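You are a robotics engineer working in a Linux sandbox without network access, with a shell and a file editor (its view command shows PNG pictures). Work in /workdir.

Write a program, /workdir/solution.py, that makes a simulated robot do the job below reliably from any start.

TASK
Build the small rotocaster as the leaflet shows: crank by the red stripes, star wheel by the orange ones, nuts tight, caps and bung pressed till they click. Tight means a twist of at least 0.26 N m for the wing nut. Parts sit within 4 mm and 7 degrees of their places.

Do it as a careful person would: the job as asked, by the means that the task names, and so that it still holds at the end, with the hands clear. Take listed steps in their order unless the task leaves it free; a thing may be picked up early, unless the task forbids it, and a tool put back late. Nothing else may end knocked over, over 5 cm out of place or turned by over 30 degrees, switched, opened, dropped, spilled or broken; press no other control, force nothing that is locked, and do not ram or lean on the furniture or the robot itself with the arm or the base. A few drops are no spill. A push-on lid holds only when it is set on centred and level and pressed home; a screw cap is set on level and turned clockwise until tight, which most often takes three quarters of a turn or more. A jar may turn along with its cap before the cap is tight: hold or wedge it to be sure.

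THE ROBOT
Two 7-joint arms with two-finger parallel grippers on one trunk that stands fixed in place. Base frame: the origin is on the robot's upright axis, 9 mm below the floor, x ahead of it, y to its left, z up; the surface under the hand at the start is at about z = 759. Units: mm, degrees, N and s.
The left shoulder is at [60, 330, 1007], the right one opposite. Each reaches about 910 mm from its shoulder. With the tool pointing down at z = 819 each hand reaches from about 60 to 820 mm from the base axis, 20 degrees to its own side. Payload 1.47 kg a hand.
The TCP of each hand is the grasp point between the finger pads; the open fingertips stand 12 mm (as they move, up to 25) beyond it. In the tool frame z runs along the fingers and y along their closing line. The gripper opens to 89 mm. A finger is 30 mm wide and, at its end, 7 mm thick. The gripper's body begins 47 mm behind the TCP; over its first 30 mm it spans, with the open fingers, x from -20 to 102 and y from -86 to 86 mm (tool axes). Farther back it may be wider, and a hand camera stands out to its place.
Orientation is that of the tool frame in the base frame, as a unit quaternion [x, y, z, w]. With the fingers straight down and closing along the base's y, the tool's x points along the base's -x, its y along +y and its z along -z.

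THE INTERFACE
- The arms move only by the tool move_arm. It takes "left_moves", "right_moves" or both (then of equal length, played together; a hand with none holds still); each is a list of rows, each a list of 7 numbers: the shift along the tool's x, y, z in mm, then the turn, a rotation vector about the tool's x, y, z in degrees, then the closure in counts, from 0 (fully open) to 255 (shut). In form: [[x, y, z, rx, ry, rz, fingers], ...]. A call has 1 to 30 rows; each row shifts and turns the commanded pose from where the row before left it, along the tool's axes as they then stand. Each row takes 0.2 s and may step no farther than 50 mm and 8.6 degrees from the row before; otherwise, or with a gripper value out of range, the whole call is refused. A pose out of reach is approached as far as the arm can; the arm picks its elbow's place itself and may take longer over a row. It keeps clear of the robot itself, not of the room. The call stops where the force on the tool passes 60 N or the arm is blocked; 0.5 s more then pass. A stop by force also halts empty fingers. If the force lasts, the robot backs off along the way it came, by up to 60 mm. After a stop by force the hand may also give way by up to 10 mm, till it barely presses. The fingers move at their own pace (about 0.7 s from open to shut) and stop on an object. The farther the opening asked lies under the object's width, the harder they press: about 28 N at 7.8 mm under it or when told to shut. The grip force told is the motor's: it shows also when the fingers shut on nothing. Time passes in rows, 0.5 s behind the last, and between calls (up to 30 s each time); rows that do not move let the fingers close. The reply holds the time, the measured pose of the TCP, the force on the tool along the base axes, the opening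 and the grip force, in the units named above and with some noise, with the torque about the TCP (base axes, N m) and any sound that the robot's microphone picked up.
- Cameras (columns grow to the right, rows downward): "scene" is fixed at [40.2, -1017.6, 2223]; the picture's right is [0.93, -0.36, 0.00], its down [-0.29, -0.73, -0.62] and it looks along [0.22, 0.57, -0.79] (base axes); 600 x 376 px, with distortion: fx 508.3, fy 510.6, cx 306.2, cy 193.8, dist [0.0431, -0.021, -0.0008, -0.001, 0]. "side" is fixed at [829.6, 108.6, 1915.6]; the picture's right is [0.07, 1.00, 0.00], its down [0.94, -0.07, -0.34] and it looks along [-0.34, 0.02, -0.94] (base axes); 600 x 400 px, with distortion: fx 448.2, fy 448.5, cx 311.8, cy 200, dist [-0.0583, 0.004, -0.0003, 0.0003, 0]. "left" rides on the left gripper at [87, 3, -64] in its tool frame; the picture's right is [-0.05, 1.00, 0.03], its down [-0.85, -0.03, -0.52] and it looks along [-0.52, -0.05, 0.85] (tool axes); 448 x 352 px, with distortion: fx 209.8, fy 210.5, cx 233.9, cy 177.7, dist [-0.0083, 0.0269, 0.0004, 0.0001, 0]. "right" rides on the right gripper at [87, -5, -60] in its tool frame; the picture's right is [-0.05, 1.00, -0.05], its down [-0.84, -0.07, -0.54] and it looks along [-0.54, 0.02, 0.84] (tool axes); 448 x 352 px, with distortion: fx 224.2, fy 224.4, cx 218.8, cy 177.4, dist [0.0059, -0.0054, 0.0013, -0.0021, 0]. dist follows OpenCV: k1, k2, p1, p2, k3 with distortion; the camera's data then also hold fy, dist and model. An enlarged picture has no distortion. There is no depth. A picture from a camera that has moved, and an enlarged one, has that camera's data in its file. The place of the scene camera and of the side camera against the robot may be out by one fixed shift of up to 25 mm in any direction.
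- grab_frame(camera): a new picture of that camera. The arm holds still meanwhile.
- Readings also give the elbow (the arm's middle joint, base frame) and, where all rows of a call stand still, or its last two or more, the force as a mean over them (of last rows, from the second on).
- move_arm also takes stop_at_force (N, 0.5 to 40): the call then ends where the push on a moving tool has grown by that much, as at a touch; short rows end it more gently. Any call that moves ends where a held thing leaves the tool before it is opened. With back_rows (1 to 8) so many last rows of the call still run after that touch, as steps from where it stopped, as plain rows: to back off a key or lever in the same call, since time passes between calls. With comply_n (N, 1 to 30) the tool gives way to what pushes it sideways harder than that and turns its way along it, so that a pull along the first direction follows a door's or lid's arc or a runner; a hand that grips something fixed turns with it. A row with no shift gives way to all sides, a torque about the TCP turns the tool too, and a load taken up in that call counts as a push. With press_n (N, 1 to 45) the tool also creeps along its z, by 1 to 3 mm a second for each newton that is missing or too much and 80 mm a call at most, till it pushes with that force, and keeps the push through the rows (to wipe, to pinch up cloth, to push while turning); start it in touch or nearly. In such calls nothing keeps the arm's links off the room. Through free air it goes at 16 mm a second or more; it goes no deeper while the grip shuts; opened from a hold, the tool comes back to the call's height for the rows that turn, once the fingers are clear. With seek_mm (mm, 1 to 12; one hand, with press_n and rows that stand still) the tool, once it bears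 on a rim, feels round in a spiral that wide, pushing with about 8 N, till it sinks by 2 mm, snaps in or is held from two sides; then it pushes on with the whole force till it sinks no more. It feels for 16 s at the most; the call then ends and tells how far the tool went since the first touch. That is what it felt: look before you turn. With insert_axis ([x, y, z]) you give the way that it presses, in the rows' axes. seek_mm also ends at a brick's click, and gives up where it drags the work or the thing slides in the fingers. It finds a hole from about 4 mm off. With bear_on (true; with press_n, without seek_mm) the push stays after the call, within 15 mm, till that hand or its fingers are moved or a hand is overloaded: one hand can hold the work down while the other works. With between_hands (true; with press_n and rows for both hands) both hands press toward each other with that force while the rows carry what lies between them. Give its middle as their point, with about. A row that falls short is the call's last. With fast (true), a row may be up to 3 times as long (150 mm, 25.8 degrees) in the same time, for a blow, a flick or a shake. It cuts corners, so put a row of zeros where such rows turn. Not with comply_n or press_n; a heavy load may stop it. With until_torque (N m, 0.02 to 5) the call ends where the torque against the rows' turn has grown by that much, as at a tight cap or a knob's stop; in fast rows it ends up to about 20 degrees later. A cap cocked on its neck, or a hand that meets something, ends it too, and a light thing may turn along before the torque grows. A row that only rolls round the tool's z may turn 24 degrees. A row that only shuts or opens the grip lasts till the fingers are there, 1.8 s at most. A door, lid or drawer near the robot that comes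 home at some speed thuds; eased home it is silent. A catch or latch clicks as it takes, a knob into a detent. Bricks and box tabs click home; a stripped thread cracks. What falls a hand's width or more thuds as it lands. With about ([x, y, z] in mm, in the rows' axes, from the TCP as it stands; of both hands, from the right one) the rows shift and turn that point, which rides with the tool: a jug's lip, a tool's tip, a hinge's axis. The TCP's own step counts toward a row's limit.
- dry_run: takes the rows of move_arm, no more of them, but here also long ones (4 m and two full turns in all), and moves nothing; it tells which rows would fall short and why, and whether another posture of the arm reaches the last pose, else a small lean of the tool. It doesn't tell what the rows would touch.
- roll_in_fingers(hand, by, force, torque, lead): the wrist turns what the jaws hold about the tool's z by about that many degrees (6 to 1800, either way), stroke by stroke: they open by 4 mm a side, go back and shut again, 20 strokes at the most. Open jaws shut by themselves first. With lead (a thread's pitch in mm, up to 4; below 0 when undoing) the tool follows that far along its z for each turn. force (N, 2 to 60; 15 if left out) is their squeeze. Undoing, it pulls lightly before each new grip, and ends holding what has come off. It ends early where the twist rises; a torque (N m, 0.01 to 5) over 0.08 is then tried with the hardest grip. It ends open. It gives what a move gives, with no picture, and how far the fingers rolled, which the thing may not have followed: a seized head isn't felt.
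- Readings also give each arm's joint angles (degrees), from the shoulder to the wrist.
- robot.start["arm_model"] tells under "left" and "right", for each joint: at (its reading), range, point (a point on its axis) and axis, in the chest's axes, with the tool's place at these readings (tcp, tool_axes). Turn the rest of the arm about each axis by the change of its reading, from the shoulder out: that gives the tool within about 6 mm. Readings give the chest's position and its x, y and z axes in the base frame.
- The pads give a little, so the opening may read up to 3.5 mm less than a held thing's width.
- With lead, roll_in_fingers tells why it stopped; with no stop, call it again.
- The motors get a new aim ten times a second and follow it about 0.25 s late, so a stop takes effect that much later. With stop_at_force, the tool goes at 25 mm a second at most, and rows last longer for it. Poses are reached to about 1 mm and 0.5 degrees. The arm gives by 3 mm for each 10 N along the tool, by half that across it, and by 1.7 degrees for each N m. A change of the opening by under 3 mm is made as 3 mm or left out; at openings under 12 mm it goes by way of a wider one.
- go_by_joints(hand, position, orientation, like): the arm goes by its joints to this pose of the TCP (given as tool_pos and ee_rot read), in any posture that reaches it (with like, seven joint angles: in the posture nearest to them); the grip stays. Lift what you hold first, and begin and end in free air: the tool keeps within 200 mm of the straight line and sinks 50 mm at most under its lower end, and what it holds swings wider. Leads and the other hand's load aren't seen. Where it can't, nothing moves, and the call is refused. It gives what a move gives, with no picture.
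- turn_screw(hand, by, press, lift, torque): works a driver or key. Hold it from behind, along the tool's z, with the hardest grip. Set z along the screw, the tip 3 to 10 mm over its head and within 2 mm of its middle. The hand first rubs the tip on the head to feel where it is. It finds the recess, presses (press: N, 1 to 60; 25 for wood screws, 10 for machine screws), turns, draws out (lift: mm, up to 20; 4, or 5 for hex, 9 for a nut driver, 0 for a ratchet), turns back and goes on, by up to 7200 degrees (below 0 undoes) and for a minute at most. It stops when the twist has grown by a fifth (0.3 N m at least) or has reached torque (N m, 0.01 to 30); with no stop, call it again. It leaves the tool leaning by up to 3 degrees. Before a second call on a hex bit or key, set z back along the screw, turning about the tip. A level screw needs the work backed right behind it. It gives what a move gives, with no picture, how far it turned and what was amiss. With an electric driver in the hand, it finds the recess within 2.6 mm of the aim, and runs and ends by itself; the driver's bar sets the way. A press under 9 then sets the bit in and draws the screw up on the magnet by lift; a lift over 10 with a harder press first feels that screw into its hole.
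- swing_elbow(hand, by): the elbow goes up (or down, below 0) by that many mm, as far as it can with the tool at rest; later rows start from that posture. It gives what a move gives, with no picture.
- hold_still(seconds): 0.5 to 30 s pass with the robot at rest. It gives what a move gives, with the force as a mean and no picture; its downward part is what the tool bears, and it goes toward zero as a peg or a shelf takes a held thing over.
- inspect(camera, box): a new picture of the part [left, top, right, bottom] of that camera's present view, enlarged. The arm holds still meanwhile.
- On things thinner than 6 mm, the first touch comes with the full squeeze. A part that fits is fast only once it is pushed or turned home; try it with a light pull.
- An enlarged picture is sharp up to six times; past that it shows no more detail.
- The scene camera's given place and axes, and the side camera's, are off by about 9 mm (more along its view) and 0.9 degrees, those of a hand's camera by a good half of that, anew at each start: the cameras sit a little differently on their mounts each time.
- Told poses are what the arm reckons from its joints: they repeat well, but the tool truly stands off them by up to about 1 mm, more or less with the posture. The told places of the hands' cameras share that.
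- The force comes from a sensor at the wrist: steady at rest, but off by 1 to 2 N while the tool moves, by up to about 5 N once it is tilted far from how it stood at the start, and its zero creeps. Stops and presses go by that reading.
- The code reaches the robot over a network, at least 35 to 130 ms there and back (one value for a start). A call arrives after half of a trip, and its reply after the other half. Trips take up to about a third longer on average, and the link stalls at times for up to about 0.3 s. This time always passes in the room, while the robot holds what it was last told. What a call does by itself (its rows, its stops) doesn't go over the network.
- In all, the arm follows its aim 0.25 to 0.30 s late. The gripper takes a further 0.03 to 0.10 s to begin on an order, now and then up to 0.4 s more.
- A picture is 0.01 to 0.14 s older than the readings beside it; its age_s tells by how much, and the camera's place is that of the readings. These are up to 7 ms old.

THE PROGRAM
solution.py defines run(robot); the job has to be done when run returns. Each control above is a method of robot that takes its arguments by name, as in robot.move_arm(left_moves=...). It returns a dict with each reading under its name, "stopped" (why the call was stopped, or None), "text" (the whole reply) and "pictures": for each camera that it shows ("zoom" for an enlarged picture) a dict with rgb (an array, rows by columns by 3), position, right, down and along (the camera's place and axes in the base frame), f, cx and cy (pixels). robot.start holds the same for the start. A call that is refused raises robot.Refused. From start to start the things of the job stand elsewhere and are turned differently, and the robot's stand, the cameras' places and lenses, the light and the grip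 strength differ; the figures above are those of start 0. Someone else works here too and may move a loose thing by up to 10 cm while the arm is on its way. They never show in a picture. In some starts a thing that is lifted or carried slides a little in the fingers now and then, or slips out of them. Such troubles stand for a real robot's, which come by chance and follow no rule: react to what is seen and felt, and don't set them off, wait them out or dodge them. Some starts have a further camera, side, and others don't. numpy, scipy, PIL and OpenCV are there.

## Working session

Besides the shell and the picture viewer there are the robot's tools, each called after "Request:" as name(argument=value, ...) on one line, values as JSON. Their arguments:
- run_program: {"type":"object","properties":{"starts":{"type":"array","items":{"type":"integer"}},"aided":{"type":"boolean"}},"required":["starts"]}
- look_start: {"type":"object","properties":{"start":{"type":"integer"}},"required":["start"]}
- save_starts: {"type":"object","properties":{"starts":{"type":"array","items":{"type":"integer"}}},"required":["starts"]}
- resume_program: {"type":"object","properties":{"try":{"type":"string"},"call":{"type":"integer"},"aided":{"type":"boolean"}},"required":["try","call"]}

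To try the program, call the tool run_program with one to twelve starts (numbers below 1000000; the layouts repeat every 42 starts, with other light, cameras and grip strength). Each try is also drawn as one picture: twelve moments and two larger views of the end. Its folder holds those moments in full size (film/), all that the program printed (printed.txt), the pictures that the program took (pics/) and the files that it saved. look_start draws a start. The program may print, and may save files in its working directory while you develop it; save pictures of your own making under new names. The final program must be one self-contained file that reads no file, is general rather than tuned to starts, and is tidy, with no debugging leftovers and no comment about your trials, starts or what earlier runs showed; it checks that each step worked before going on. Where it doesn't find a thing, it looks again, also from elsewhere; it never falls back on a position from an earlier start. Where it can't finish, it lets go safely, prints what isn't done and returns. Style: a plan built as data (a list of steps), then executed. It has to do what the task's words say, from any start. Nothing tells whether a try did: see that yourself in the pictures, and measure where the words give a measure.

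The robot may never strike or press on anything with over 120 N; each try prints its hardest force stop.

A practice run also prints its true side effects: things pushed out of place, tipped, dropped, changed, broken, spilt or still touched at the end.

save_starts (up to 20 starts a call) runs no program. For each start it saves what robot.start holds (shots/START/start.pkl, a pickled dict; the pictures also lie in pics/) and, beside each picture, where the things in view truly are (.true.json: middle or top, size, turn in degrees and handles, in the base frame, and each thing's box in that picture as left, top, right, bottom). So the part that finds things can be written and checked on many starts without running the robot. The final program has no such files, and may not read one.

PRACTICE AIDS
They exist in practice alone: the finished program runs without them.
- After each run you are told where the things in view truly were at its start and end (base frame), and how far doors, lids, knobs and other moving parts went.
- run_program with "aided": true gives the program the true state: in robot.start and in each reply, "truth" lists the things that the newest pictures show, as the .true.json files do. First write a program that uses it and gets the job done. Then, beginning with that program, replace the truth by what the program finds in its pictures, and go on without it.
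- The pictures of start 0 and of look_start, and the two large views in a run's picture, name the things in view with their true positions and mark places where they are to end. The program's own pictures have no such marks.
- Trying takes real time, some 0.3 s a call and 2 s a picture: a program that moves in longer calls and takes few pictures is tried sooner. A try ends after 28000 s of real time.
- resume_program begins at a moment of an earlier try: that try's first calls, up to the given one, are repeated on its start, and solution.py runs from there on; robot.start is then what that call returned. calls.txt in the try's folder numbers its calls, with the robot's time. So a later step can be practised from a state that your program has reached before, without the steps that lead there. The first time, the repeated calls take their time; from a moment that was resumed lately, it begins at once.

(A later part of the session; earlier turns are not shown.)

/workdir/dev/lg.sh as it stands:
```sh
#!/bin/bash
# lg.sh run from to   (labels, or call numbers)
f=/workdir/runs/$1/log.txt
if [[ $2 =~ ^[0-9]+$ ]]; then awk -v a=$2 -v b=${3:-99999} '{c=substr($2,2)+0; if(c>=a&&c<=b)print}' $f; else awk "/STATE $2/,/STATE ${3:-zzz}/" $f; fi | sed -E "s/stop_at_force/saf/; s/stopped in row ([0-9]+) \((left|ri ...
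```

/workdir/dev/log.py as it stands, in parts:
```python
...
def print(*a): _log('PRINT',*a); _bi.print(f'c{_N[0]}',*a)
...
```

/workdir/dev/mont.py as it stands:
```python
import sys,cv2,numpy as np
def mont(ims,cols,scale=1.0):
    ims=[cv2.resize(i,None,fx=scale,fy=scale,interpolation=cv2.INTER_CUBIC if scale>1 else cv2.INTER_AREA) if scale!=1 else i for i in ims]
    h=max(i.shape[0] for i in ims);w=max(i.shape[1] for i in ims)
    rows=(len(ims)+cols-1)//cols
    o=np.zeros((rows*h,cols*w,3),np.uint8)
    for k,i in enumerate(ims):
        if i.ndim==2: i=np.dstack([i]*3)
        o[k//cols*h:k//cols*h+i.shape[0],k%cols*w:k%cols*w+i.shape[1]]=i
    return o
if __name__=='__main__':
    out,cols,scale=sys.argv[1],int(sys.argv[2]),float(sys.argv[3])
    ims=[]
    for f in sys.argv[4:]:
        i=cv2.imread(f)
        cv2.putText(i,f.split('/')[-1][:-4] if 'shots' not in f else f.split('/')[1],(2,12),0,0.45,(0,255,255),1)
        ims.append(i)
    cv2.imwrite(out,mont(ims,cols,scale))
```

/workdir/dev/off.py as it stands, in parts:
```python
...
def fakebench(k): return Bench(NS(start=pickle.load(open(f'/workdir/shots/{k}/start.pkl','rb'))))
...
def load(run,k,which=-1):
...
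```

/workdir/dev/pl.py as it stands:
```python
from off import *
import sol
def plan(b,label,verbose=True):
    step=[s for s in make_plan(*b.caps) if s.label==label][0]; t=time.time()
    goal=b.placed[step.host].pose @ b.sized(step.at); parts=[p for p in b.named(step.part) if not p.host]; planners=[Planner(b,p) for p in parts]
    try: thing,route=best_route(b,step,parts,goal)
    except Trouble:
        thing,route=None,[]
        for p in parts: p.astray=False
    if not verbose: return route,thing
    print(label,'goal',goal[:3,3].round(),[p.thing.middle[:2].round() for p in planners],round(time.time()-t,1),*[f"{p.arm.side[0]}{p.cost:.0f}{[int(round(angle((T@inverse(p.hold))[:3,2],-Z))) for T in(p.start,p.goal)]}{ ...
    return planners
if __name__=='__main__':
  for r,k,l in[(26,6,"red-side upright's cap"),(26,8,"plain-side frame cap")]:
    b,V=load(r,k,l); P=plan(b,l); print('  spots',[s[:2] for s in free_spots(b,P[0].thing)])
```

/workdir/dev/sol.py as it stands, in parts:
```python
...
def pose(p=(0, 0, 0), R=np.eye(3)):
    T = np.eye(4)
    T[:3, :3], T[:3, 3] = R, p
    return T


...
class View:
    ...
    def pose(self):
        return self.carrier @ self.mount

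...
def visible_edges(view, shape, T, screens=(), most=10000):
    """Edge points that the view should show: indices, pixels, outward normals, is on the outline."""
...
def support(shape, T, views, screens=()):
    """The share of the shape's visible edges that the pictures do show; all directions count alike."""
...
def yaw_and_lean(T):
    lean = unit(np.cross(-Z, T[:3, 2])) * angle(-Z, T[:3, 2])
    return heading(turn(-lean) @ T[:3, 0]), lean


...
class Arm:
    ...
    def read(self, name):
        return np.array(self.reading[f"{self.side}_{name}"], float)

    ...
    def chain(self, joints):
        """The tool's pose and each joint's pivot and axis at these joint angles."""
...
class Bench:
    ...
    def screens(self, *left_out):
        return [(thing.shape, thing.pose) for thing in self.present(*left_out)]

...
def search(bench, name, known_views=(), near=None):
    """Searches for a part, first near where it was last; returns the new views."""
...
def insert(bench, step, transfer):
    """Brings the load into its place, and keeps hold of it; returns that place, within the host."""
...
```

Request:
run_program(starts=[3,11,12,13,14,15,16,17,18,19])

```text
start 3: the program ran to its end; ended at 1873 s after 1208 calls; force stops 0; side effects: none; picture: runs/027_start3/film.png
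truly, at the start (base frame, mm): caster base board middle [459.0, 39.0, 764.0], turned -7.0 degrees; upright middle [691.0, -285.0, 818.0], turned 175.0 degrees; frame rest middle [305.0, 370.0, 799.0], turned -97.0 degrees; upright middle [685.0, -341.0, 818.0], turned 175.0 degrees; frame rest middle [455.0, 379.0, 799.0], turned 126.0 degrees; striker peg middle [536.0, -431.0, 766.0], turned 38.0 degrees; outer frame middle [700.0, 437.0, 757.0], turned 63.0 degrees; inner frame middle [464.0, 249.0, 776.0], turned 85.0 degrees; star wheel middle [771.0, -408.0, 764.0], turned 103.0 degrees; crank middle [489.0, -181.0, 752.0], turned 95.0 degrees; lower mould half middle [380.0, -652.0, 757.0], turned 37.0 degrees; upper mould half middle [721.0, -121.0, 754.0], turned -43.0 degrees; clamp batten middle [480.0, -285.0, 749.0], turned -98.0 degrees; black bearing cap middle [396.0, -306.0, 751.0], turned 133.0 degrees; black bearing cap middle [553.0, -369.0, 751.0], turned 22.0 degrees; blue bearing cap middle [605.0, -403.0, 753.0], turned -93.0 degrees
truly, at the end (base frame, mm): caster base board middle [455.0, 42.0, 764.0], turned -7.0 degrees; upright middle [335.0, 56.0, 819.0], turned -97.0 degrees; frame rest middle [462.0, 105.0, 808.0], turned -6.0 degrees; upright middle [576.0, 27.0, 819.0], turned 83.0 degrees; frame rest middle [448.0, -22.0, 808.0], turned -7.0 degrees; striker peg middle [475.0, 39.0, 772.0], turned 36.0 degrees; outer frame middle [465.0, 41.0, 876.0], turned -7.0 degrees; inner frame middle [454.0, 33.0, 895.0], turned -7.0 degrees; star wheel middle [444.0, -49.0, 880.0], turned 173.0 degrees; crank middle [610.0, -1.0, 878.0], turned -7.0 degrees; lower mould half middle [456.0, 43.0, 881.0], turned -7.0 degrees; upper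 mould half middle [456.0, 43.0, 899.0], turned 173.0 degrees; clamp batten middle [456.0, 43.0, 914.0], turned 173.0 degrees; black bearing cap middle [335.0, 56.0, 887.0], turned 84.0 degrees; black bearing cap middle [576.0, 27.0, 887.0], turned -97.0 degrees; blue bearing cap middle [447.0, -30.0, 887.0], turned -7.0 degrees
c606 plain-side frame cap: no good grip on the blue cap was found
c737 plain-side frame cap: no good grip on the blue cap was found
c1081 second wing nut: the fingers missed the wing nut
c1092 second wing nut: the right arm was held up on its way
c1111 second wing nut: the right arm was held up on its way
c1127 second wing nut: the right arm was held up on its way
c1152 second wing nut: the right arm was held up on its way
c1168 second wing nut: the right arm was held up on its way
c1190 second wing nut: the right arm was held up on its way
c1208 Not done: second wing nut, first wing nut, bung
c1208 real 1946 cpu 195 pics 182

start 11: the program ran to its end; ended at 1533 s after 1017 calls; force stops 0; side effects: none; picture: runs/027_start11/film.png
truly, at the start (base frame, mm): caster base board middle [496.0, 43.0, 776.0], turned 168.0 degrees; upright middle [658.0, -297.0, 836.0], turned -157.0 degrees; frame rest middle [597.0, 473.0, 815.0], turned 131.0 degrees; upright middle [682.0, -355.0, 836.0], turned -157.0 degrees; frame rest middle [451.0, 535.0, 815.0], turned 109.0 degrees; striker peg middle [350.0, -419.0, 778.0], turned -48.0 degrees; outer frame middle [782.0, 416.0, 768.0], turned -124.0 degrees; inner frame middle [404.0, 327.0, 789.0], turned -42.0 degrees; star wheel middle [800.0, -409.0, 776.0], turned 164.0 degrees; crank middle [484.0, -509.0, 762.0], turned 15.0 degrees; lower mould half middle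 [570.0, -597.0, 767.0], turned 16.0 degrees; upper mould half middle [510.0, -154.0, 764.0], turned -25.0 degrees; clamp batten middle [311.0, -213.0, 758.0], turned -94.0 degrees; blue bearing cap middle [514.0, -350.0, 760.0], turned 83.0 degrees; blue bearing cap middle [800.0, -539.0, 760.0], turned 84.0 degrees; black bearing cap middle [576.0, -404.0, 760.0], turned 6.0 degrees
truly, at the end (base frame, mm): caster base board middle [496.0, 43.0, 776.0], turned 168.0 degrees; upright middle [630.0, 16.0, 837.0], turned -101.0 degrees; frame rest middle [511.0, 113.0, 825.0], turned 168.0 degrees; upright middle [361.0, 70.0, 837.0], turned -102.0 degrees; frame rest middle [482.0, -27.0, 825.0], turned 169.0 degrees; striker peg middle [473.0, 47.0, 785.0], turned 91.0 degrees; outer frame middle [486.0, 45.0, 902.0], turned 169.0 degrees; inner frame middle [500.0, 54.0, 924.0], turned 169.0 degrees; star wheel middle [518.0, 145.0, 906.0], turned 169.0 degrees; crank middle [327.0, 105.0, 904.0], turned 169.0 degrees; lower mould half middle [498.0, 43.0, 908.0], turned 169.0 degrees; upper mould half middle [498.0, 43.0, 928.0], turned 168.0 degrees; clamp batten middle [498.0, 43.0, 945.0], turned -11.0 degrees; blue bearing cap middle [361.0, 70.0, 914.0], turned 79.0 degrees; blue bearing cap middle [630.0, 16.0, 914.0], turned -101.0 degrees; black bearing cap middle [481.0, -38.0, 914.0], turned 169.0 degrees
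c1017 The rotocaster is built.
c1017 real 2232 cpu 90 pics 162

start 12: the program ran to its end; ended at 652 s after 455 calls; force stops 0; side effects: rc stand cap0 is still touched; picture: runs/027_start12/film.png
truly, at the start (base frame, mm): caster base board middle [543.0, -115.0, 763.0], turned 53.0 degrees; upright middle [699.0, -402.0, 821.0], turned 157.0 degrees; frame rest middle [363.0, 376.0, 801.0], turned 57.0 degrees; upright middle [675.0, -458.0, 821.0], turned 157.0 degrees; frame rest middle [527.0, 489.0, 801.0], turned 9.0 degrees; striker peg middle [286.0, -272.0, 765.0], turned 30.0 degrees; outer frame middle [862.0, 297.0, 755.0], turned -145.0 degrees; inner frame middle [557.0, 266.0, 776.0], turned -108.0 degrees; star wheel middle [730.0, -559.0, 763.0], turned -73.0 degrees; crank middle [315.0, -619.0, 750.0], turned 37.0 degrees; lower mould half middle [391.0, -570.0, 755.0], turned 46.0 degrees; upper mould half middle [461.0, -383.0, 752.0], turned 87.0 degrees; clamp batten middle [392.0, -375.0, 746.0], turned -83.0 degrees; black bearing cap middle [541.0, -406.0, 748.0], turned -92.0 degrees; black bearing cap middle [574.0, -432.0, 751.0], turned -107.0 degrees; blue bearing cap middle [484.0, -517.0, 748.0], turned -105.0 degrees
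truly, at the end (base frame, mm): caster base board middle [543.0, -115.0, 763.0], turned 53.0 degrees; upright middle [464.0, -220.0, 822.0], turned -37.0 degrees; frame rest middle [488.0, -73.0, 810.0], turned 53.0 degrees; upright middle [622.0, -9.0, 822.0], turned 143.0 degrees; frame rest middle [597.0, -156.0, 810.0], turned -127.0 degrees; striker peg middle [556.0, -97.0, 772.0], turned -70.0 degrees; outer frame middle [550.0, -105.0, 885.0], turned 53.0 degrees; inner frame middle [553.0, -121.0, 905.0], turned 53.0 degrees; star wheel middle [730.0, -559.0, 763.0], turned -73.0 degrees; crank middle [315.0, -619.0, 750.0], turned 37.0 degrees; lower mould half middle [391.0, -570.0, 755.0], turned 46.0 degrees; upper mould half middle [461.0, -383.0, 752.0], turned 87.0 degrees; clamp batten middle [392.0, -375.0, 746.0], turned -83.0 degrees; black bearing cap middle [471.0, -291.0, 1001.0], turned -160.0 degrees; black bearing cap middle [622.0, -9.0, 896.0], turned -37.0 degrees; blue bearing cap middle [484.0, -517.0, 748.0], turned -105.0 degrees
c400 plain-side upright's cap: the right arm was held up on its way
c405 plain-side upright's cap: the right arm was held up on its way
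c410 plain-side upright's cap: the right arm was held up on its way
c415 plain-side upright's cap: the right arm was held up on its way
c420 plain-side upright's cap: the right arm was held up on its way
c425 plain-side upright's cap: the right arm was held up on its way
c430 plain-side upright's cap: the right arm was held up on its way
c445 Not done: plain-side upright's cap, orange-side frame cap, plain-side frame cap, crank, star wheel, lower mould, upper mould, batten, first wing nut, second wing nut, bung
c445 real 653 cpu 57 pics 80

start 13: the program ran to its end; ended at 1625 s after 1033 calls; force stops 0; side effects: none; picture: runs/027_start13/film.png
truly, at the start (base frame, mm): caster base board middle [621.0, 60.0, 769.0], turned 95.0 degrees; upright middle [762.0, -288.0, 829.0], turned -7.0 degrees; frame rest middle [500.0, 333.0, 808.0], turned -151.0 degrees; upright middle [754.0, -349.0, 829.0], turned 173.0 degrees; frame rest middle [352.0, 511.0, 808.0], turned -26.0 degrees; striker peg middle [374.0, -531.0, 771.0], turned -136.0 degrees; outer frame middle [794.0, 411.0, 761.0], turned 31.0 degrees; inner frame middle [358.0, 325.0, 783.0], turned -179.0 degrees; star wheel middle [602.0, -386.0, 769.0], turned -32.0 degrees; crank middle [479.0, -431.0, 756.0], turned -162.0 degrees; lower mould half middle [388.0, -397.0, 761.0], turned 93.0 degrees; upper mould half middle [541.0, -530.0, 758.0], turned 70.0 degrees; clamp batten middle [389.0, -130.0, 752.0], turned 41.0 degrees; black bearing cap middle [633.0, -471.0, 754.0], turned 77.0 degrees; black bearing cap middle [466.0, -257.0, 754.0], turned -50.0 degrees; blue bearing cap middle [559.0, -422.0, 757.0], turned -91.0 degrees
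truly, at the end (base frame, mm): caster base board middle [621.0, 60.0, 769.0], turned 95.0 degrees; upright middle [610.0, 194.0, 830.0], turned 5.0 degrees; frame rest middle [692.0, 66.0, 818.0], turned 95.0 degrees; upright middle [633.0, -75.0, 830.0], turned -175.0 degrees; frame rest middle [551.0, 54.0, 818.0], turned -85.0 degrees; striker peg middle [619.0, 83.0, 779.0], turned -11.0 degrees; outer frame middle [620.0, 69.0, 894.0], turned 95.0 degrees; inner frame middle [633.0, 59.0, 915.0], turned 95.0 degrees; star wheel middle [725.0, 67.0, 898.0], turned 95.0 degrees; crank middle [633.0, 236.0, 896.0], turned 95.0 degrees; lower mould half middle [623.0, 58.0, 899.0], turned -85.0 degrees; upper mould half middle [623.0, 58.0, 920.0], turned -86.0 degrees; clamp batten middle [623.0, 58.0, 936.0], turned 94.0 degrees; black bearing cap middle [633.0, -75.0, 906.0], turned -175.0 degrees; black bearing cap middle [610.0, 194.0, 906.0], turned 5.0 degrees; blue bearing cap middle [702.0, 65.0, 906.0], turned -85.0 degrees
c1033 The rotocaster is built.
c1033 real 2226 cpu 108 pics 166

start 14: the program ran to its end; ended at 302 s after 171 calls; force stops 0; side effects: none; picture: runs/027_start14/film.png
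truly, at the start (base frame, mm): caster base board middle [545.0, -109.0, 768.0], turned -85.0 degrees; upright middle [720.0, -404.0, 824.0], turned 168.0 degrees; frame rest middle [473.0, 396.0, 805.0], turned -35.0 degrees; upright middle [707.0, -461.0, 824.0], turned 168.0 degrees; frame rest middle [593.0, 290.0, 805.0], turned 75.0 degrees; striker peg middle [333.0, -370.0, 770.0], turned -2.0 degrees; outer frame middle [816.0, 367.0, 760.0], turned 65.0 degrees; inner frame middle [398.0, 235.0, 781.0], turned 179.0 degrees; star wheel middle [598.0, -478.0, 768.0], turned -19.0 degrees; crank middle [440.0, -686.0, 755.0], turned -42.0 degrees; lower mould half middle [326.0, -225.0, 760.0], turned 145.0 degrees; upper mould half middle [386.0, -524.0, 757.0], turned -73.0 degrees; clamp batten middle [436.0, -394.0, 752.0], turned 165.0 degrees; black bearing cap middle [299.0, -411.0, 753.0], turned 118.0 degrees; black bearing cap middle [496.0, -463.0, 753.0], turned -41.0 degrees; blue bearing cap middle [619.0, -401.0, 753.0], turned 130.0 degrees
truly, at the end (base frame, mm): caster base board middle [545.0, -109.0, 768.0], turned -85.0 degrees; upright middle [720.0, -404.0, 824.0], turned 168.0 degrees; frame rest middle [473.0, 396.0, 805.0], turned -35.0 degrees; upright middle [707.0, -461.0, 824.0], turned 168.0 degrees; frame rest middle [593.0, 290.0, 805.0], turned 75.0 degrees; striker peg middle [333.0, -370.0, 770.0], turned -2.0 degrees; outer frame middle [816.0, 367.0, 760.0], turned 65.0 degrees; inner frame middle [398.0, 235.0, 781.0], turned 179.0 degrees; star wheel middle [598.0, -478.0, 768.0], turned -19.0 degrees; crank middle [440.0, -686.0, 755.0], turned -42.0 degrees; lower mould half middle [326.0, -225.0, 760.0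], turned 145.0 degrees; upper mould half middle [386.0, -524.0, 757.0], turned -73.0 degrees; clamp batten middle [436.0, -394.0, 752.0], turned 165.0 degrees; black bearing cap middle [299.0, -411.0, 753.0], turned 118.0 degrees; black bearing cap middle [496.0, -463.0, 753.0], turned -41.0 degrees; blue bearing cap middle [619.0, -401.0, 753.0], turned 130.0 degrees
c167 the base board can't be made out
c171 Not done: nothing is built.
c171 real 269 cpu 37 pics 72

start 15: the program ran to its end; ended at 1879 s after 1141 calls; force stops 0; side effects: none; picture: runs/027_start15/film.png
truly, at the start (base frame, mm): caster base board middle [539.0, -41.0, 778.0], turned -173.0 degrees; upright middle [704.0, -262.0, 839.0], turned -168.0 degrees; frame rest middle [352.0, 432.0, 818.0], turned -16.0 degrees; upright middle [717.0, -325.0, 839.0], turned -168.0 degrees; frame rest middle [453.0, 538.0, 818.0], turned -142.0 degrees; striker peg middle [455.0, -192.0, 780.0], turned 136.0 degrees; outer frame middle [780.0, 340.0, 770.0], turned 11.0 degrees; inner frame middle [357.0, 255.0, 792.0], turned -72.0 degrees; star wheel middle [641.0, -391.0, 778.0], turned 0.0 degrees; crank middle [451.0, -584.0, 765.0], turned -90.0 degrees; lower mould half middle [691.0, -581.0, 769.0], turned 73.0 degrees; upper mould half middle [464.0, -392.0, 767.0], turned -54.0 degrees; clamp batten middle [325.0, -134.0, 760.0], turned 96.0 degrees; black bearing cap middle [329.0, -360.0, 763.0], turned -141.0 degrees; black bearing cap middle [551.0, -224.0, 763.0], turned -120.0 degrees; blue bearing cap middle [467.0, -306.0, 763.0], turned -176.0 degrees
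truly, at the end (base frame, mm): caster base board middle [539.0, -41.0, 778.0], turned -173.0 degrees; upright middle [402.0, -58.0, 840.0], turned 97.0 degrees; frame rest middle [548.0, -112.0, 827.0], turned 7.0 degrees; upright middle [676.0, -24.0, 840.0], turned -83.0 degrees; frame rest middle [530.0, 31.0, 827.0], turned -173.0 degrees; striker peg middle [516.0, -44.0, 787.0], turned -120.0 degrees; outer frame middle [529.0, -42.0, 905.0], turned -173.0 degrees; inner frame middle [539.0, -28.0, 927.0], turned -173.0 degrees; star wheel middle [528.0, 65.0, 909.0], turned -173.0 degrees; crank middle [358.0, -35.0, 907.0], turned -173.0 degrees; lower mould half middle [540.0, -39.0, 911.0], turned 7.0 degrees; upper mould half middle [540.0, -39.0, 932.0], turned 7.0 degrees; clamp batten middle [540.0, -39.0, 948.0], turned 7.0 degrees; black bearing cap middle [402.0, -58.0, 917.0], turned 97.0 degrees; black bearing cap middle [676.0, -24.0, 917.0], turned -83.0 degrees; blue bearing cap middle [551.0, -123.0, 917.0], turned -173.0 degrees
c548 plain-side frame cap: the outer frame isn't where it was
c1141 The rotocaster is built.
c1141 real 2607 cpu 122 pics 176

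start 16: the program ran to its end; ended at 287 s after 166 calls; force stops 0; side effects: none; picture: runs/027_start16/film.png
truly, at the start (base frame, mm): caster base board middle [494.0, 109.0, 772.0], turned -2.0 degrees; upright middle [698.0, -180.0, 831.0], turned -169.0 degrees; frame rest middle [277.0, 487.0, 811.0], turned 45.0 degrees; upright middle [710.0, -241.0, 831.0], turned -169.0 degrees; frame rest middle [353.0, 622.0, 811.0], turned -88.0 degrees; striker peg middle [713.0, -436.0, 774.0], turned -109.0 degrees; outer frame middle [635.0, 527.0, 764.0], turned -96.0 degrees; inner frame middle [391.0, 361.0, 785.0], turned -85.0 degrees; star wheel middle [629.0, -412.0, 772.0], turned -118.0 degrees; crank middle [444.0, -233.0, 759.0], turned 163.0 degrees; lower mould half middle [501.0, -455.0, 763.0], turned -145.0 degrees; upper mould half middle [563.0, -131.0, 761.0], turned -132.0 degrees; clamp batten middle [412.0, -319.0, 754.0], turned 172.0 degrees; black bearing cap middle [601.0, -388.0, 760.0], turned 100.0 degrees; black bearing cap middle [530.0, -278.0, 760.0], turned -120.0 degrees; blue bearing cap middle [380.0, -257.0, 756.0], turned 152.0 degrees
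truly, at the end (base frame, mm): caster base board middle [494.0, 109.0, 772.0], turned -2.0 degrees; upright middle [698.0, -180.0, 831.0], turned -169.0 degrees; frame rest middle [277.0, 487.0, 811.0], turned 45.0 degrees; upright middle [710.0, -241.0, 831.0], turned -169.0 degrees; frame rest middle [353.0, 622.0, 811.0], turned -88.0 degrees; striker peg middle [713.0, -436.0, 774.0], turned -109.0 degrees; outer frame middle [635.0, 527.0, 764.0], turned -96.0 degrees; inner frame middle [391.0, 361.0, 785.0], turned -85.0 degrees; star wheel middle [629.0, -412.0, 772.0], turned -118.0 degrees; crank middle [444.0, -233.0, 759.0], turned 163.0 degrees; lower mould half middle [501.0, -455.0, 763.0], turned -145.0 degrees; upper mould half middle [563.0, -131.0, 761.0], turned -132.0 degrees; clamp batten middle [412.0, -319.0, 754.0], turned 172.0 degrees; black bearing cap middle [601.0, -388.0, 760.0], turned 100.0 degrees; black bearing cap middle [530.0, -278.0, 760.0], turned -120.0 degrees; blue bearing cap middle [380.0, -257.0, 756.0], turned 152.0 degrees
c163 the base board can't be made out
c166 Not done: nothing is built.
c166 real 297 cpu 44 pics 72

start 17: the program ran to its end; ended at 299 s after 171 calls; force stops 0; side effects: none; picture: runs/027_start17/film.png
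truly, at the start (base frame, mm): caster base board middle [603.0, -72.0, 773.0], turned -5.0 degrees; upright middle [742.0, -258.0, 830.0], turned -167.0 degrees; frame rest middle [486.0, 505.0, 810.0], turned -100.0 degrees; upright middle [755.0, -316.0, 830.0], turned -167.0 degrees; frame rest middle [314.0, 436.0, 810.0], turned 60.0 degrees; striker peg middle [490.0, -666.0, 775.0], turned -164.0 degrees; outer frame middle [663.0, 307.0, 766.0], turned -85.0 degrees; inner frame middle [446.0, 275.0, 786.0], turned -178.0 degrees; star wheel middle [700.0, -487.0, 773.0], turned -82.0 degrees; crank middle [378.0, -624.0, 761.0], turned 38.0 degrees; lower mould half middle [516.0, -573.0, 765.0], turned -63.0 degrees; upper mould half middle [539.0, -408.0, 763.0], turned -153.0 degrees; clamp batten middle [360.0, -55.0, 757.0], turned -139.0 degrees; blue bearing cap middle [639.0, -469.0, 759.0], turned -70.0 degrees; blue bearing cap middle [603.0, -268.0, 759.0], turned 150.0 degrees; black bearing cap middle [650.0, -549.0, 759.0], turned -37.0 degrees
truly, at the end (base frame, mm): caster base board middle [601.0, -68.0, 773.0], turned -6.0 degrees; upright middle [742.0, -258.0, 830.0], turned -167.0 degrees; frame rest middle [486.0, 505.0, 810.0], turned -100.0 degrees; upright middle [755.0, -316.0, 830.0], turned -167.0 degrees; frame rest middle [314.0, 436.0, 810.0], turned 60.0 degrees; striker peg middle [490.0, -666.0, 775.0], turned -164.0 degrees; outer frame middle [663.0, 307.0, 766.0], turned -85.0 degrees; inner frame middle [446.0, 275.0, 786.0], turned -178.0 degrees; star wheel middle [700.0, -487.0, 773.0], turned -82.0 degrees; crank middle [378.0, -624.0, 761.0], turned 38.0 degrees; lower mould half middle [516.0, -573.0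, 765.0], turned -63.0 degrees; upper mould half middle [539.0, -408.0, 763.0], turned -153.0 degrees; clamp batten middle [360.0, -55.0, 757.0], turned -139.0 degrees; blue bearing cap middle [639.0, -469.0, 759.0], turned -70.0 degrees; blue bearing cap middle [603.0, -268.0, 759.0], turned 150.0 degrees; black bearing cap middle [650.0, -549.0, 759.0], turned -37.0 degrees
c167 the base board can't be made out
c171 Not done: nothing is built.
c171 real 293 cpu 43 pics 72

start 18: the program ran to its end; ended at 1238 s after 791 calls; force stops 0; side effects: none; picture: runs/027_start18/film.png
truly, at the start (base frame, mm): caster base board middle [534.0, -38.0, 773.0], turned -91.0 degrees; upright middle [746.0, -306.0, 835.0], turned 176.0 degrees; frame rest middle [367.0, 429.0, 814.0], turned -60.0 degrees; upright middle [741.0, -371.0, 835.0], turned 176.0 degrees; frame rest middle [512.0, 434.0, 814.0], turned -149.0 degrees; striker peg middle [292.0, -554.0, 775.0], turned -42.0 degrees; outer frame middle [724.0, 431.0, 765.0], turned 147.0 degrees; inner frame middle [439.0, 269.0, 787.0], turned 4.0 degrees; star wheel middle [601.0, -427.0, 773.0], turned 126.0 degrees; crank middle [387.0, -657.0, 759.0], turned 96.0 degrees; lower mould half middle [385.0, -518.0, 764.0], turned -66.0 degrees; upper mould half middle [440.0, -397.0, 761.0], turned -150.0 degrees; clamp batten middle [298.0, -190.0, 755.0], turned 127.0 degrees; blue bearing cap middle [602.0, -345.0, 757.0], turned 16.0 degrees; blue bearing cap middle [288.0, -319.0, 757.0], turned -132.0 degrees; black bearing cap middle [599.0, -280.0, 760.0], turned -70.0 degrees
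truly, at the end (base frame, mm): caster base board middle [534.0, -38.0, 773.0], turned -91.0 degrees; upright middle [532.0, -178.0, 836.0], turned 179.0 degrees; frame rest middle [607.0, -39.0, 823.0], turned 90.0 degrees; upright middle [535.0, 102.0, 836.0], turned 179.0 degrees; frame rest middle [461.0, -37.0, 823.0], turned -91.0 degrees; striker peg middle [533.0, -62.0, 782.0], turned -141.0 degrees; outer frame middle [534.0, -48.0, 903.0], turned -91.0 degrees; inner frame middle [524.0, -36.0, 925.0], turned -91.0 degrees; star wheel middle [429.0, -35.0, 906.0], turned -90.0 degrees; crank middle [504.0, -220.0, 905.0], turned -91.0 degrees; lower mould half middle [536.0, -36.0, 908.0], turned 89.0 degrees; upper mould half middle [340.0, -95.0, 761.0], turned 0.0 degrees; clamp batten middle [298.0, -190.0, 755.0], turned 127.0 degrees; blue bearing cap middle [532.0, -178.0, 915.0], turned 180.0 degrees; blue bearing cap middle [535.0, 103.0, 915.0], turned 1.0 degrees; black bearing cap middle [450.0, -36.0, 915.0], turned 90.0 degrees
c641 upper mould: the upper mould isn't where it was
c659 upper mould: the right arm was held up on its way
c675 upper mould: the right arm was held up on its way
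c706 upper mould: the right arm was held up on its way
c733 upper mould: the right arm was held up on its way
c761 upper mould: the right arm was held up on its way
c782 upper mould: the right arm was held up on its way
c791 Not done: upper mould, batten, first wing nut, second wing nut, bung
c791 real 1196 cpu 84 pics 134

start 19: the program ran to its end; ended at 1791 s after 1109 calls; force stops 0; side effects: none; picture: runs/027_start19/film.png
truly, at the start (base frame, mm): caster base board middle [490.0, 44.0, 768.0], turned -82.0 degrees; upright middle [684.0, -152.0, 826.0], turned 178.0 degrees; frame rest middle [370.0, 548.0, 806.0], turned 116.0 degrees; upright middle [682.0, -213.0, 826.0], turned 178.0 degrees; frame rest middle [707.0, 296.0, 806.0], turned -137.0 degrees; striker peg middle [671.0, -495.0, 770.0], turned -104.0 degrees; outer frame middle [807.0, 475.0, 760.0], turned 139.0 degrees; inner frame middle [350.0, 377.0, 781.0], turned 76.0 degrees; star wheel middle [597.0, -311.0, 768.0], turned -134.0 degrees; crank middle [348.0, -471.0, 755.0], turned -52.0 degrees; lower mould half middle [575.0, -489.0, 760.0], turned -102.0 degrees; upper mould half middle [324.0, 40.0, 757.0], turned -61.0 degrees; clamp batten middle [339.0, -280.0, 751.0], turned -67.0 degrees; blue bearing cap middle [325.0, -142.0, 753.0], turned -88.0 degrees; blue bearing cap middle [494.0, -431.0, 753.0], turned -133.0 degrees; black bearing cap middle [335.0, -38.0, 753.0], turned 61.0 degrees
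truly, at the end (base frame, mm): caster base board middle [491.0, 44.0, 768.0], turned -82.0 degrees; upright middle [511.0, -86.0, 827.0], turned -172.0 degrees; frame rest middle [560.0, 54.0, 815.0], turned -82.0 degrees; upright middle [472.0, 174.0, 827.0], turned 8.0 degrees; frame rest middle [424.0, 34.0, 815.0], turned 98.0 degrees; striker peg middle [495.0, 22.0, 777.0], turned 163.0 degrees; outer frame middle [493.0, 33.0, 890.0], turned -82.0 degrees; inner frame middle [481.0, 42.0, 910.0], turned -82.0 degrees; star wheel middle [393.0, 29.0, 893.0], turned -82.0 degrees; crank middle [490.0, -131.0, 892.0], turned -82.0 degrees; lower mould half middle [492.0, 44.0, 895.0], turned 99.0 degrees; upper mould half middle [493.0, 44.0, 915.0], turned 99.0 degrees; clamp batten middle [493.0, 44.0, 931.0], turned 99.0 degrees; blue bearing cap middle [472.0, 174.0, 901.0], turned 9.0 degrees; blue bearing cap middle [511.0, -86.0, 901.0], turned -173.0 degrees; black bearing cap middle [569.0, 55.0, 901.0], turned 99.0 degrees
c303 red-side upright's cap: the upright isn't where it was
c1109 The rotocaster is built.
c1109 real 2483 cpu 116 pics 171
```

```bash
cd /workdir; dev/lg.sh 027_start12 385 406; grep -A12 -E "^(397|398|399|400) " runs/027_start12/texts.txt | grep -E "^[0-9]+ |right_(tool_pos|joint|ee_rot)|short|reach|would|stopped" | cut -c1-260;  echo; dev/lg.sh 027_start18 641 660; echo; dev/lg.sh 027_start3 1070 1093
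```

```text
[c388 p79] host upright [-.7 -. .] [.2 . -.1] sup .8
[c388 p79] CHECK [-1.3 -.3 1.1 .4 .3 -.1]
[c388 p79] == STATE plain-side uprights cap
[c388 p79] take black cap right 21.23 [52, 37] w 39.0 [540. -406. 748.]
[c390 p79] go_b r
[c392 p80] sight black cap [.4 -.1 .5] [.7 . -.6] sup .91
[c397 p80] REFUSED go_by_joints it found no way there; nothing moved
[c397 p80] REFUSED go_by_joints it found no way there; nothing moved
[c397 p80] REFUSED go_by_joints it found no way there; nothing moved
[c397 p80] REFUSED go_by_joints it found no way there; nothing moved
[c397 p80] REFUSED go_by_joints it found no way there; nothing moved
[c397 p80] REFUSED go_by_joints it found no way there; nothing moved
[c397 p80] REFUSED go_by_joints it found no way there; nothing moved
[c397 p80] REFUSED go_by_joints it found no way there; nothing moved
[c398 p80] REFUSED go_by_joints it found no way there; nothing moved
[c398 p80] REFUSED go_by_joints it found no way there; nothing moved
[c399 p80] r {} {right hand out of reach, approached as far as the arm can: row 2 (row 2: joint 7 at its end (1 is at the shoulder); short by 7.0 mm and 6.0 degrees)} [482.9 -308.8 976.3] F [.6 -.1 .5
[c400 p80] r {} {right hand out of reach, approached as far as the arm can: row 1 (row 1: joint 7 at its end (1 is at the shoulder); short by 9.0 mm and 7.0 degrees)} [482.6 -308.5 977.3] F [.7 -.1 .4
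[c400 p80] PRINT plain-side uprights cap: the right arm was held up on its way
[c401 p80] r {} {right hand out of reach, approached as far as the arm can: row 1 (row 1: joint 7 at its end (1 is at the shoulder); short by 5.0 mm and .0 degrees)} [482.4 -308.5 978.9] F [1. -.1 .4]
[c402 p80] r {} {right hand out of reach, approached as far as the arm can: row 1 (row 1: joint 7 at its end (1 is at the shoulder); short by 18.0 mm and .0 degrees)} [482.3 -308.7 980.5] F [1.1 -.7 .
[c402 p80] set_down [400. 20. 754.]
[c403 p80] r {} {right hand out of reach, approached as far as the arm can: row 2 (row 2: joint 7 at its end (1 is at the shoulder); short by 34.0 mm and 6.0 degrees)} [482.3 -308.5 980.4] F [1.1 -.8 
[c404 p80] r {} {right hand out of reach, approached as far as the arm can: row 1 (row 1: joint 7 at its end (1 is at the shoulder); short by 40.0 mm and 8.0 degrees)} [482.3 -308.5 980.4] F [1.2 -.7 
[c405 p80] r {} {right hand out of reach, approached as far as the arm can: row 1 (row 1: joint 7 at its end (1 is at the shoulder); short by 37.0 mm and 8.0 degrees)} [481.6 -307.9 979.3] F [1. -.2 .
[c405 p80] PRINT plain-side uprights cap: the right arm was held up on its way
[c406 p80] r {} {right hand out of reach, approached as far as the arm can: row 1 (row 1: joint 7 at its end (1 is at the shoulder); short by 5.0 mm and .0 degrees)} [481.3 -307.9 980.5] F [1. -.4 .8]
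397 move_arm {} 
right_tool_pos: [510.5, -368.5, 864.6]
right_ee_rot: [0.889, -0.24, 0.364, -0.143]
398 move_arm {} 
right_tool_pos: [488.5, -321.4, 969.1]
right_ee_rot: [0.795, -0.499, 0.207, -0.274]
399 move_arm {} 
right_tool_pos: [482.9, -308.8, 976.3]
right_ee_rot: [0.755, -0.564, 0.157, -0.294]
400 move_arm {} 
right_tool_pos: [482.6, -308.5, 977.3]
right_ee_rot: [0.755, -0.566, 0.154, -0.293]

[c641 p123] examine upper mould .0 [439.6 -396.7 760.9] [-. . 1.]
[c641 p123] PRINT upper mould: the upper mould isnt where it was
[c643 p123] (state)
[c644 p123] go_b r
[c646 p124] go_b r
[c651 p126] cand upper mould False (0.68, [518, -376, 749]) (0.41, [515, -388, 749]) (0.37, [520, -379, 749]) (0.35, [520, -377, 749])
[c651 p126] take upper mould right .2 [0, 0] w 57.89 [518. -376. 761.]
[c656 p126] r {} {right hand out of reach, approached as far as the arm can: row 6 (row 6: joint 6, 7 at its end (1 is at the shoulder); short by 9.0 mm and 8.0 degrees)} [472.4 -331.2 918.7] F [-.6 .
[c657 p126] r {} {right hand out of reach, approached as far as the arm can: row 1 (row 1: joint 6, 7 at its end (1 is at the shoulder); short by 8.0 mm and 7.0 degrees)} [472.3 -331.4 918.4] F [-.3 .
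[c658 p126] r {} {right hand out of reach, approached as far as the arm can: row 1 (row 1: joint 6, 7 at its end (1 is at the shoulder); short by 8.0 mm and 7.0 degrees)} [472.1 -332.9 917.3] F [-.7 .
[c659 p126] r {} {right hand out of reach, approached as far as the arm can: row 1 (row 1: joint 6, 7 at its end (1 is at the shoulder); short by 8.0 mm and 8.0 degrees)} [471.2 -333.4 916.4] F [-.5 .
[c659 p126] PRINT upper mould: the right arm was held up on its way

[c1071 p173] host inner frame [.3 -1.3 -.8] [-. . .2] sup .92
[c1071 p173] CHECK [-.3 .2 .6 -.4 .6 .]
[c1071 p173] == STATE second wing nut
[c1071 p173] take wing nut right 12.63 [0, 0] w 2.98 [289. -407. 754.]
[c1073 p173] go_b r
[c1074 p174] sight wing nut [1.2 .7 -.] [. -. 8.] sup .91
[c1081 p174] PRINT second wing nut: the fingers missed the wing nut
[c1083 p174] (state)
[c1083 p174] take wing nut right 12.15 [0, 0] w 2.98 [290. -406. 754.]
[c1085 p174] go_b r
[c1086 p175] sight wing nut [3.4 -1.5 -.] [-. . -.1] sup .45
[c1088 p175] go_b r
[c1090 p176] go_b r
[c1092 p176] r {} {right hand out of reach, approached as far as the arm can: row 2 (row 2: joint 5, 6 at its end (1 is at the shoulder); short by 22.0 mm and 8.0 degrees)} [76.9 -239.4 1146.] F [-.6 
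[c1092 p176] PRINT second wing nut: the right arm was held up on its way
[c1093 p176] r {} {right hand out of reach, approached as far as the arm can: row 1 (row 1: joint 5, 6 at its end (1 is at the shoulder); short by 4.0 mm and .0 degrees)} [78.6 -239. 1148.6] F [-.8 .2
```

```bash
cd /workdir/dev; python3 -c "
from pl import *
for r,k in [(27,14),(27,16),(27,17),(27,3),(27,11),(27,12),(27,13),(27,15),(27,18),(27,19)]:
    bad=k in(14,16,17)
    b,V=load(r,k,'end' if bad else 'peg'); B=b.placed['board']; o=[]; W=V[-24:] if bad else V[:24]
    for v in W:
        sc=b.screens(B); n=len(visible_edges(v,B.shape,B.pose,sc)[0])
        o.append(('w' if v.name=='wide' else '')+(f'{support(B.shape,B.pose,[v],sc)*100:.0f}' if n>350 else '-'))
    print(r,k,round(b.scale,3),B.pose[:3,3].round(),' '.join(o),round(support(B.shape,B.pose,W[10:],sc),2))
"; grep -c BEARINGS ../runs/027*/log.txt | tr '\n' ' '
```

```text
27 14 0.985 [ 546. -108.  747.] w- w- w- w79 w75 w63 w- w75 w86 w82 79 79 52 38 67 83 54 85 66 77 85 75 67 46 0.69
27 16 1.036 [494. 109. 750.] w84 w- w81 w84 w85 w- w- w- w70 w74 63 73 48 88 67 63 56 46 65 84 86 79 58 67 0.68
27 17 0.982 [600. -69. 751.] w- w- w- w72 w79 w- w- w- w78 w79 45 56 49 31 45 40 26 73 69 78 78 71 - 69 0.58
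27 3 0.931 [459.  39. 744.] w89 w- w- w85 w82 w- w- w- w79 w78 82 78 91 89 74 79 90 92 73 81 85 79 82 79 0.83
27 11 1.051 [496.  43. 753.] w74 w- w74 w79 w83 w- w- w- w78 w74 83 71 81 83 63 71 84 78 82 80 85 75 70 81 0.78
27 12 1.01 [ 542. -115.  741.] w- w- w- w79 w75 w77 w- w70 w80 w79 89 77 84 84 79 82 80 81 85 88 79 79 91 72 0.83
27 13 1.034 [622.  60. 747.] w73 w- w87 w82 w83 w- w- w- w84 w85 76 84 85 82 84 91 83 81 79 90 80 75 79 83 0.83
27 15 1.056 [539. -41. 755.] w- w- w- w83 w82 w73 w- w- w83 w83 82 85 88 85 89 86 89 88 77 86 90 86 92 89 0.87
27 18 1.076 [534. -38. 749.] w- w- w- w86 w85 w76 w- w75 w83 w82 89 85 82 89 87 84 85 89 86 92 91 74 85 89 0.87
27 19 1.01 [490.  44. 746.] w79 w- w87 w84 w81 w60 w- w79 w81 w77 82 80 82 86 79 84 84 84 85 88 83 74 85 85 0.83
../runs/027_start11/log.txt:1 ../runs/027_start12/log.txt:1 ../runs/027_start13/log.txt:1 ../runs/027_start14/log.txt:3 ../runs/027_start15/log.txt:1 ../runs/027_start16/log.txt:3 ../runs/027_start17/log.txt:3 ../runs/027_start18/log.txt:1 ../runs/027_start19/log.txt:1 ../runs/027_start3/log.txt:1 
```

```bash
cd /workdir/dev; cat > jo.py <<'EOF'
import sys,re,numpy as np
from scipy.spatial.transform import Rotation as Ro
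sys.path.insert(0,'/workdir/dev')
from sol import yaw_and_lean,pose
np.set_printoptions(suppress=True,linewidth=200)
def calls(run):
    t=open(f'/workdir/runs/{run}/texts.txt').read()
    for m in re.split(r'\n(?=\d+ (?:move_arm|go_by|grab|inspect))','\n'+t)[1:]:
        yield int(m.split()[0]),m
def val(m,n):
    x=re.search(n+r': (\[[^\]]*\])',m); return np.array(eval(x.group(1))) if x else None
if __name__=='__main__':
  run,side,a,b=sys.argv[1:5]
  for c,m in calls(run):
    if int(a)<=c<=int(b) and m.split()[1] in('move_arm','go_by_joints'):
        y,l=yaw_and_lean(pose(R=Ro.from_quat(val(m,side+'_ee_rot')).as_matrix())); like=val(m,"'like'")
        print(c,m.split()[1][:4],val(m,side+'_tool_pos').round().astype(int),round(y),l[:2].round().astype(int),'J',val(m,side+'_joint angles').round().astype(int),'' if like is None else like.round().astype(int))
EOF
python3 jo.py 027_start12 right 389 401; echo; python3 jo.py 027_start18 right 643 657; echo;  python3 jo.py 027_start3 right 1083 1093; python3 -c "
from off import *
b=fakebench(12)
for a in b.arms: print(a.side); print(a.chain(np.zeros(7))[1].round()); print(a.chain(np.zeros(7))[2].round(2)); print(a.chain(np.zeros(7))[0].round(1)); break
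"
```

```text
389 move [ 622   -8 1000] -37 [0 0] J [30 38  1 58 -1 84 67] 
390 go_b [ 542 -344  925] -8 [ -2 -44] J [-17  -8  14 157  -5 -14  11] [-14  -7  13 157  -1 -14   8]
391 move [ 528 -405  821] -3 [ -3 -53] J [-22  24   8 158  -9 -54  -5] 
393 move [ 529 -405  790] -2 [ -2 -52] J [-22  32   7 155 -10 -58  -6] 
394 move [ 529 -405  771] -2 [ -2 -52] J [-22  37   7 153 -10 -61  -7] 
395 move [ 528 -405  771] -2 [ -2 -52] J [-22  37   7 153 -10 -61  -7] 
396 move [ 528 -405  800] -2 [ -2 -52] J [-23  29   7 156 -11 -57  -6] 
397 move [ 510 -368  865] -30 [  5 -46] J [-34   5  16 161 -33 -33  46] 
398 move [ 488 -321  969] -64 [ 14 -38] J [ -64  -11   40  136 -117  -38  175] 
399 move [ 483 -309  976] -74 [ 17 -35] J [-107  -42   70  137  -96  -72  175] 
400 move [ 483 -308  977] -74 [ 17 -35] J [-110  -48   70  136  -93  -78  175] 
401 move [ 482 -308  979] -74 [ 17 -35] J [-111  -50   70  136  -92  -80  176] 

643 move [ 417 -383  976] 80 [-19  -5] J [  4 -25  -1 142 -23  61 -67] 
644 go_b [ 381 -512 1050] -100 [ 16 -11] J [-42 -21   0 126  20  79  54] [-43 -21   1 126  20  79  53]
646 go_b [ 262 -358 1051] -10 [ -7 -37] J [ -64  -65    7  152 -143  -69  124] [  -4 -101    0  170   -4   74    6]
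648 move [ 308 -330 1050] 18 [-10 -28] J [ -62  -57   27  140 -145  -67  116] 
649 move [ 366 -295 1049] 52 [-15 -14] J [ -70  -42   54  119 -155  -69  105] 
650 move [ 412 -268 1048] 80 [-19  -5] J [ -92  -36   83   99 -162  -78   89] 
652 move [ 411 -268 1048] 80 [-19  -5] J [ -92  -36   83   99 -162  -78   89] 
653 move [ 425 -281 1019] 50 [-17  -4] J [ -99  -43   81  102 -152  -77  108] 
654 move [ 442 -299  983] 13 [-14  -3] J [-107  -52   80  105 -139  -78  132] 
655 move [ 459 -316  975] -24 [-11  -3] J [-116  -58   78  104 -129  -84  160] 
656 move [ 472 -331  919] -53 [-8 -2] J [-125  -79   72  109 -109  -95  175] 
657 move [ 472 -331  918] -53 [-8 -2] J [-125  -79   72  109 -109  -95  176] 

1083 move [ 291 -407  836] 53 [0 0] J [-18 -35   0 172   0  44 -71] 
1084 move [ 291 -407  836] 53 [0 0] J [-18 -35   0 172   0  44 -71] 
1085 go_b [ 290 -407  830] -127 [0 0] J [-20 -34   2 172   2  42 108] [-18 -34   0 172   0  42 109]
1087 move [ 290 -407  830] -127 [0 0] J [-20 -34   2 172   2  42 107] 
1088 go_b [ 283 -392  861] -109 [ 14 -13] J [-31 -49   0 176  25  52  62] [-31 -49   0 176  25  52  62]
1090 go_b [ 179 -316 1110] -67 [  2 -24] J [ 40 -59  -1 135 166 -84 -75] [ 13 -91   0 148  -3  99  79]
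1091 move [  93 -252 1148] -32 [ -8 -32] J [ 40 -55  27 126 170 -95 -91] 
1092 move [  77 -239 1146] -25 [-10 -34] J [  28  -60   33  124  175  -95 -106] 
1093 move [  79 -239 1149] -25 [-10 -34] J [  28  -59   32  124  175  -95 -106] 
left
[[  60.  330. 1007.]
 [  60.  330. 1007.]
 [  60.  330. 1300.]
 [ 113.  330. 1300.]
 [  35.  330. 1643.]
 [  35.  330. 1643.]
 [ -41.  330. 1740.]]
[[ 0.  0. -1.]
 [-0.  1.  0.]
 [-0.  0. -1.]
 [-0.  1. -0.]
 [-0.  0. -1.]
 [ 0.  1.  0.]
 [-0. -0. -1.]]
[[  -1.    -0.     0.   -40.8]
 [   0.    -1.     0.   330. ]
 [   0.     0.     1.  1889.5]
 [   0.     0.     0.     1. ]]
```

```bash
cd /workdir/dev; for k in 3 11 12 13 14 15 16 17 18 19; do echo -n "$k: "; grep REFUSED ../runs/027_start$k/log.txt | awk '{print $2,$8,$9}' | uniq -c | tr -s ' \n' ' '; echo; done; python3 -c "
from jo import *
for k in (3,11,12,13,14,15,16,17,18,19):
    n=0; last={}
    for c,m in calls(f'027_start{k}'):
        if m.split()[1]=='go_by_joints':
            n+=1; side='left' if \"'left'\" in m[:60] else 'right'; like=val(m,\"'like'\"); J=val(m,side+'_joint angles')
            if np.abs(J-like).max()>12: print(k,c,side,val(m,side+'_tool_pos').round(),last[side].round(),like.round(),J.round())
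        if m.split()[1] in('move_arm','go_by_joints'):
            for s in('left','right'): last[s]=val(m,s+'_joint angles')
    print(k,n)
"
```

```text
3: 
11: 
12:  8 c397 no way 2 c398 no way 
13: 
14: 
15: 
16: 
17: 
18: 
19: 
3 749 right [ 439. -428.  824.] [ 10. -13.   1. 154.   0.  39.  55.] [-15.  -0.  -0. 144.  -0.  36.  30.] [ -2.  -1. -13. 144.  -0.  36.  31.]
3 1090 right [ 179. -316. 1110.] [-31. -49.   0. 176.  25.  52.  62.] [ 13. -91.   0. 148.  -3.  99.  79.] [ 40. -59.  -1. 135. 166. -84. -75.]
3 1109 right [ 179. -315. 1111.] [-28. -49.  -4. 176.  21.  51.  64.] [ 12. -91.   0. 148.  -2.  99.  78.] [ 40. -59.  -1. 135. 166. -84. -75.]
3 98
11 98
12 57
13 281 right [ 465. -257.  825.] [-55. -12.  -2. 104.  -0.  87.  -0.] [ 10.   3.  -0. 140.  -0.  37. -31.] [ -4.   3.  14. 140.  -1.  37. -30.]
13 124
14 86
15 65 right [ 456. -192.  858.] [  1.  -1.  11. 123.  -9.  18. 102.] [ 19.  -0.  -0. 137.  -0.  43. 116.] [  5.  -0.  14. 136.   0.  44. 116.]
15 97 left [453. 540. 926.] [-55. -12.  -2. 104.  -0.  88.  -0.] [-28.  -2.   0. 126.  -0.  56.  10.] [-40.  -2.  12. 126.   0.  56.  10.]
15 515 right [ 468. -304.  833.] [-54. -12.  -4. 104.  -0.  88.  -0.] [  4.   1.  -0. 140.  -0.  38.  89.] [ -9.   1.  13. 140.  -0.  38.  90.]
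15 720 right [ 464. -391.  831.] [ 20.  -2.  -6. 120.  -0.  63.  38.] [ -9.   1.  -0. 140.  -0.  38.  45.] [  8.   2. -17. 140.   1.  38.  45.]
15 107
16 84
17 87
18 424 right [449. -38. 994.] [  20.    1.    8.  101.   -0.   78. -108.] [  37.    2.   -0.  110.   -0.   68. -143.] [  24.    3.   14.  110.   -1.   68. -142.]
18 646 right [ 262. -358. 1051.] [-42. -21.   0. 126.  20.  79.  54.] [  -4. -101.   -0.  170.   -4.   74.    6.] [ -64.  -65.    7.  152. -143.  -69.  124.]
18 92
19 50 left [410. 107. 837.] [ 34.   0.  -3. 138.   1.  26. -48.] [ 45.   1. -14. 168.  -5. -29.   2.] [ 33.   1.  -2. 168.  -3. -29.   1.]
19 290 right [ 490. -426.  826.] [-56. -12.  -2. 104.  -0.  88.  -0.] [-11.   2.  -1. 147. -95.  19. -59.] [-30.   2.  19. 147. -95.  19. -59.]
19 111
```

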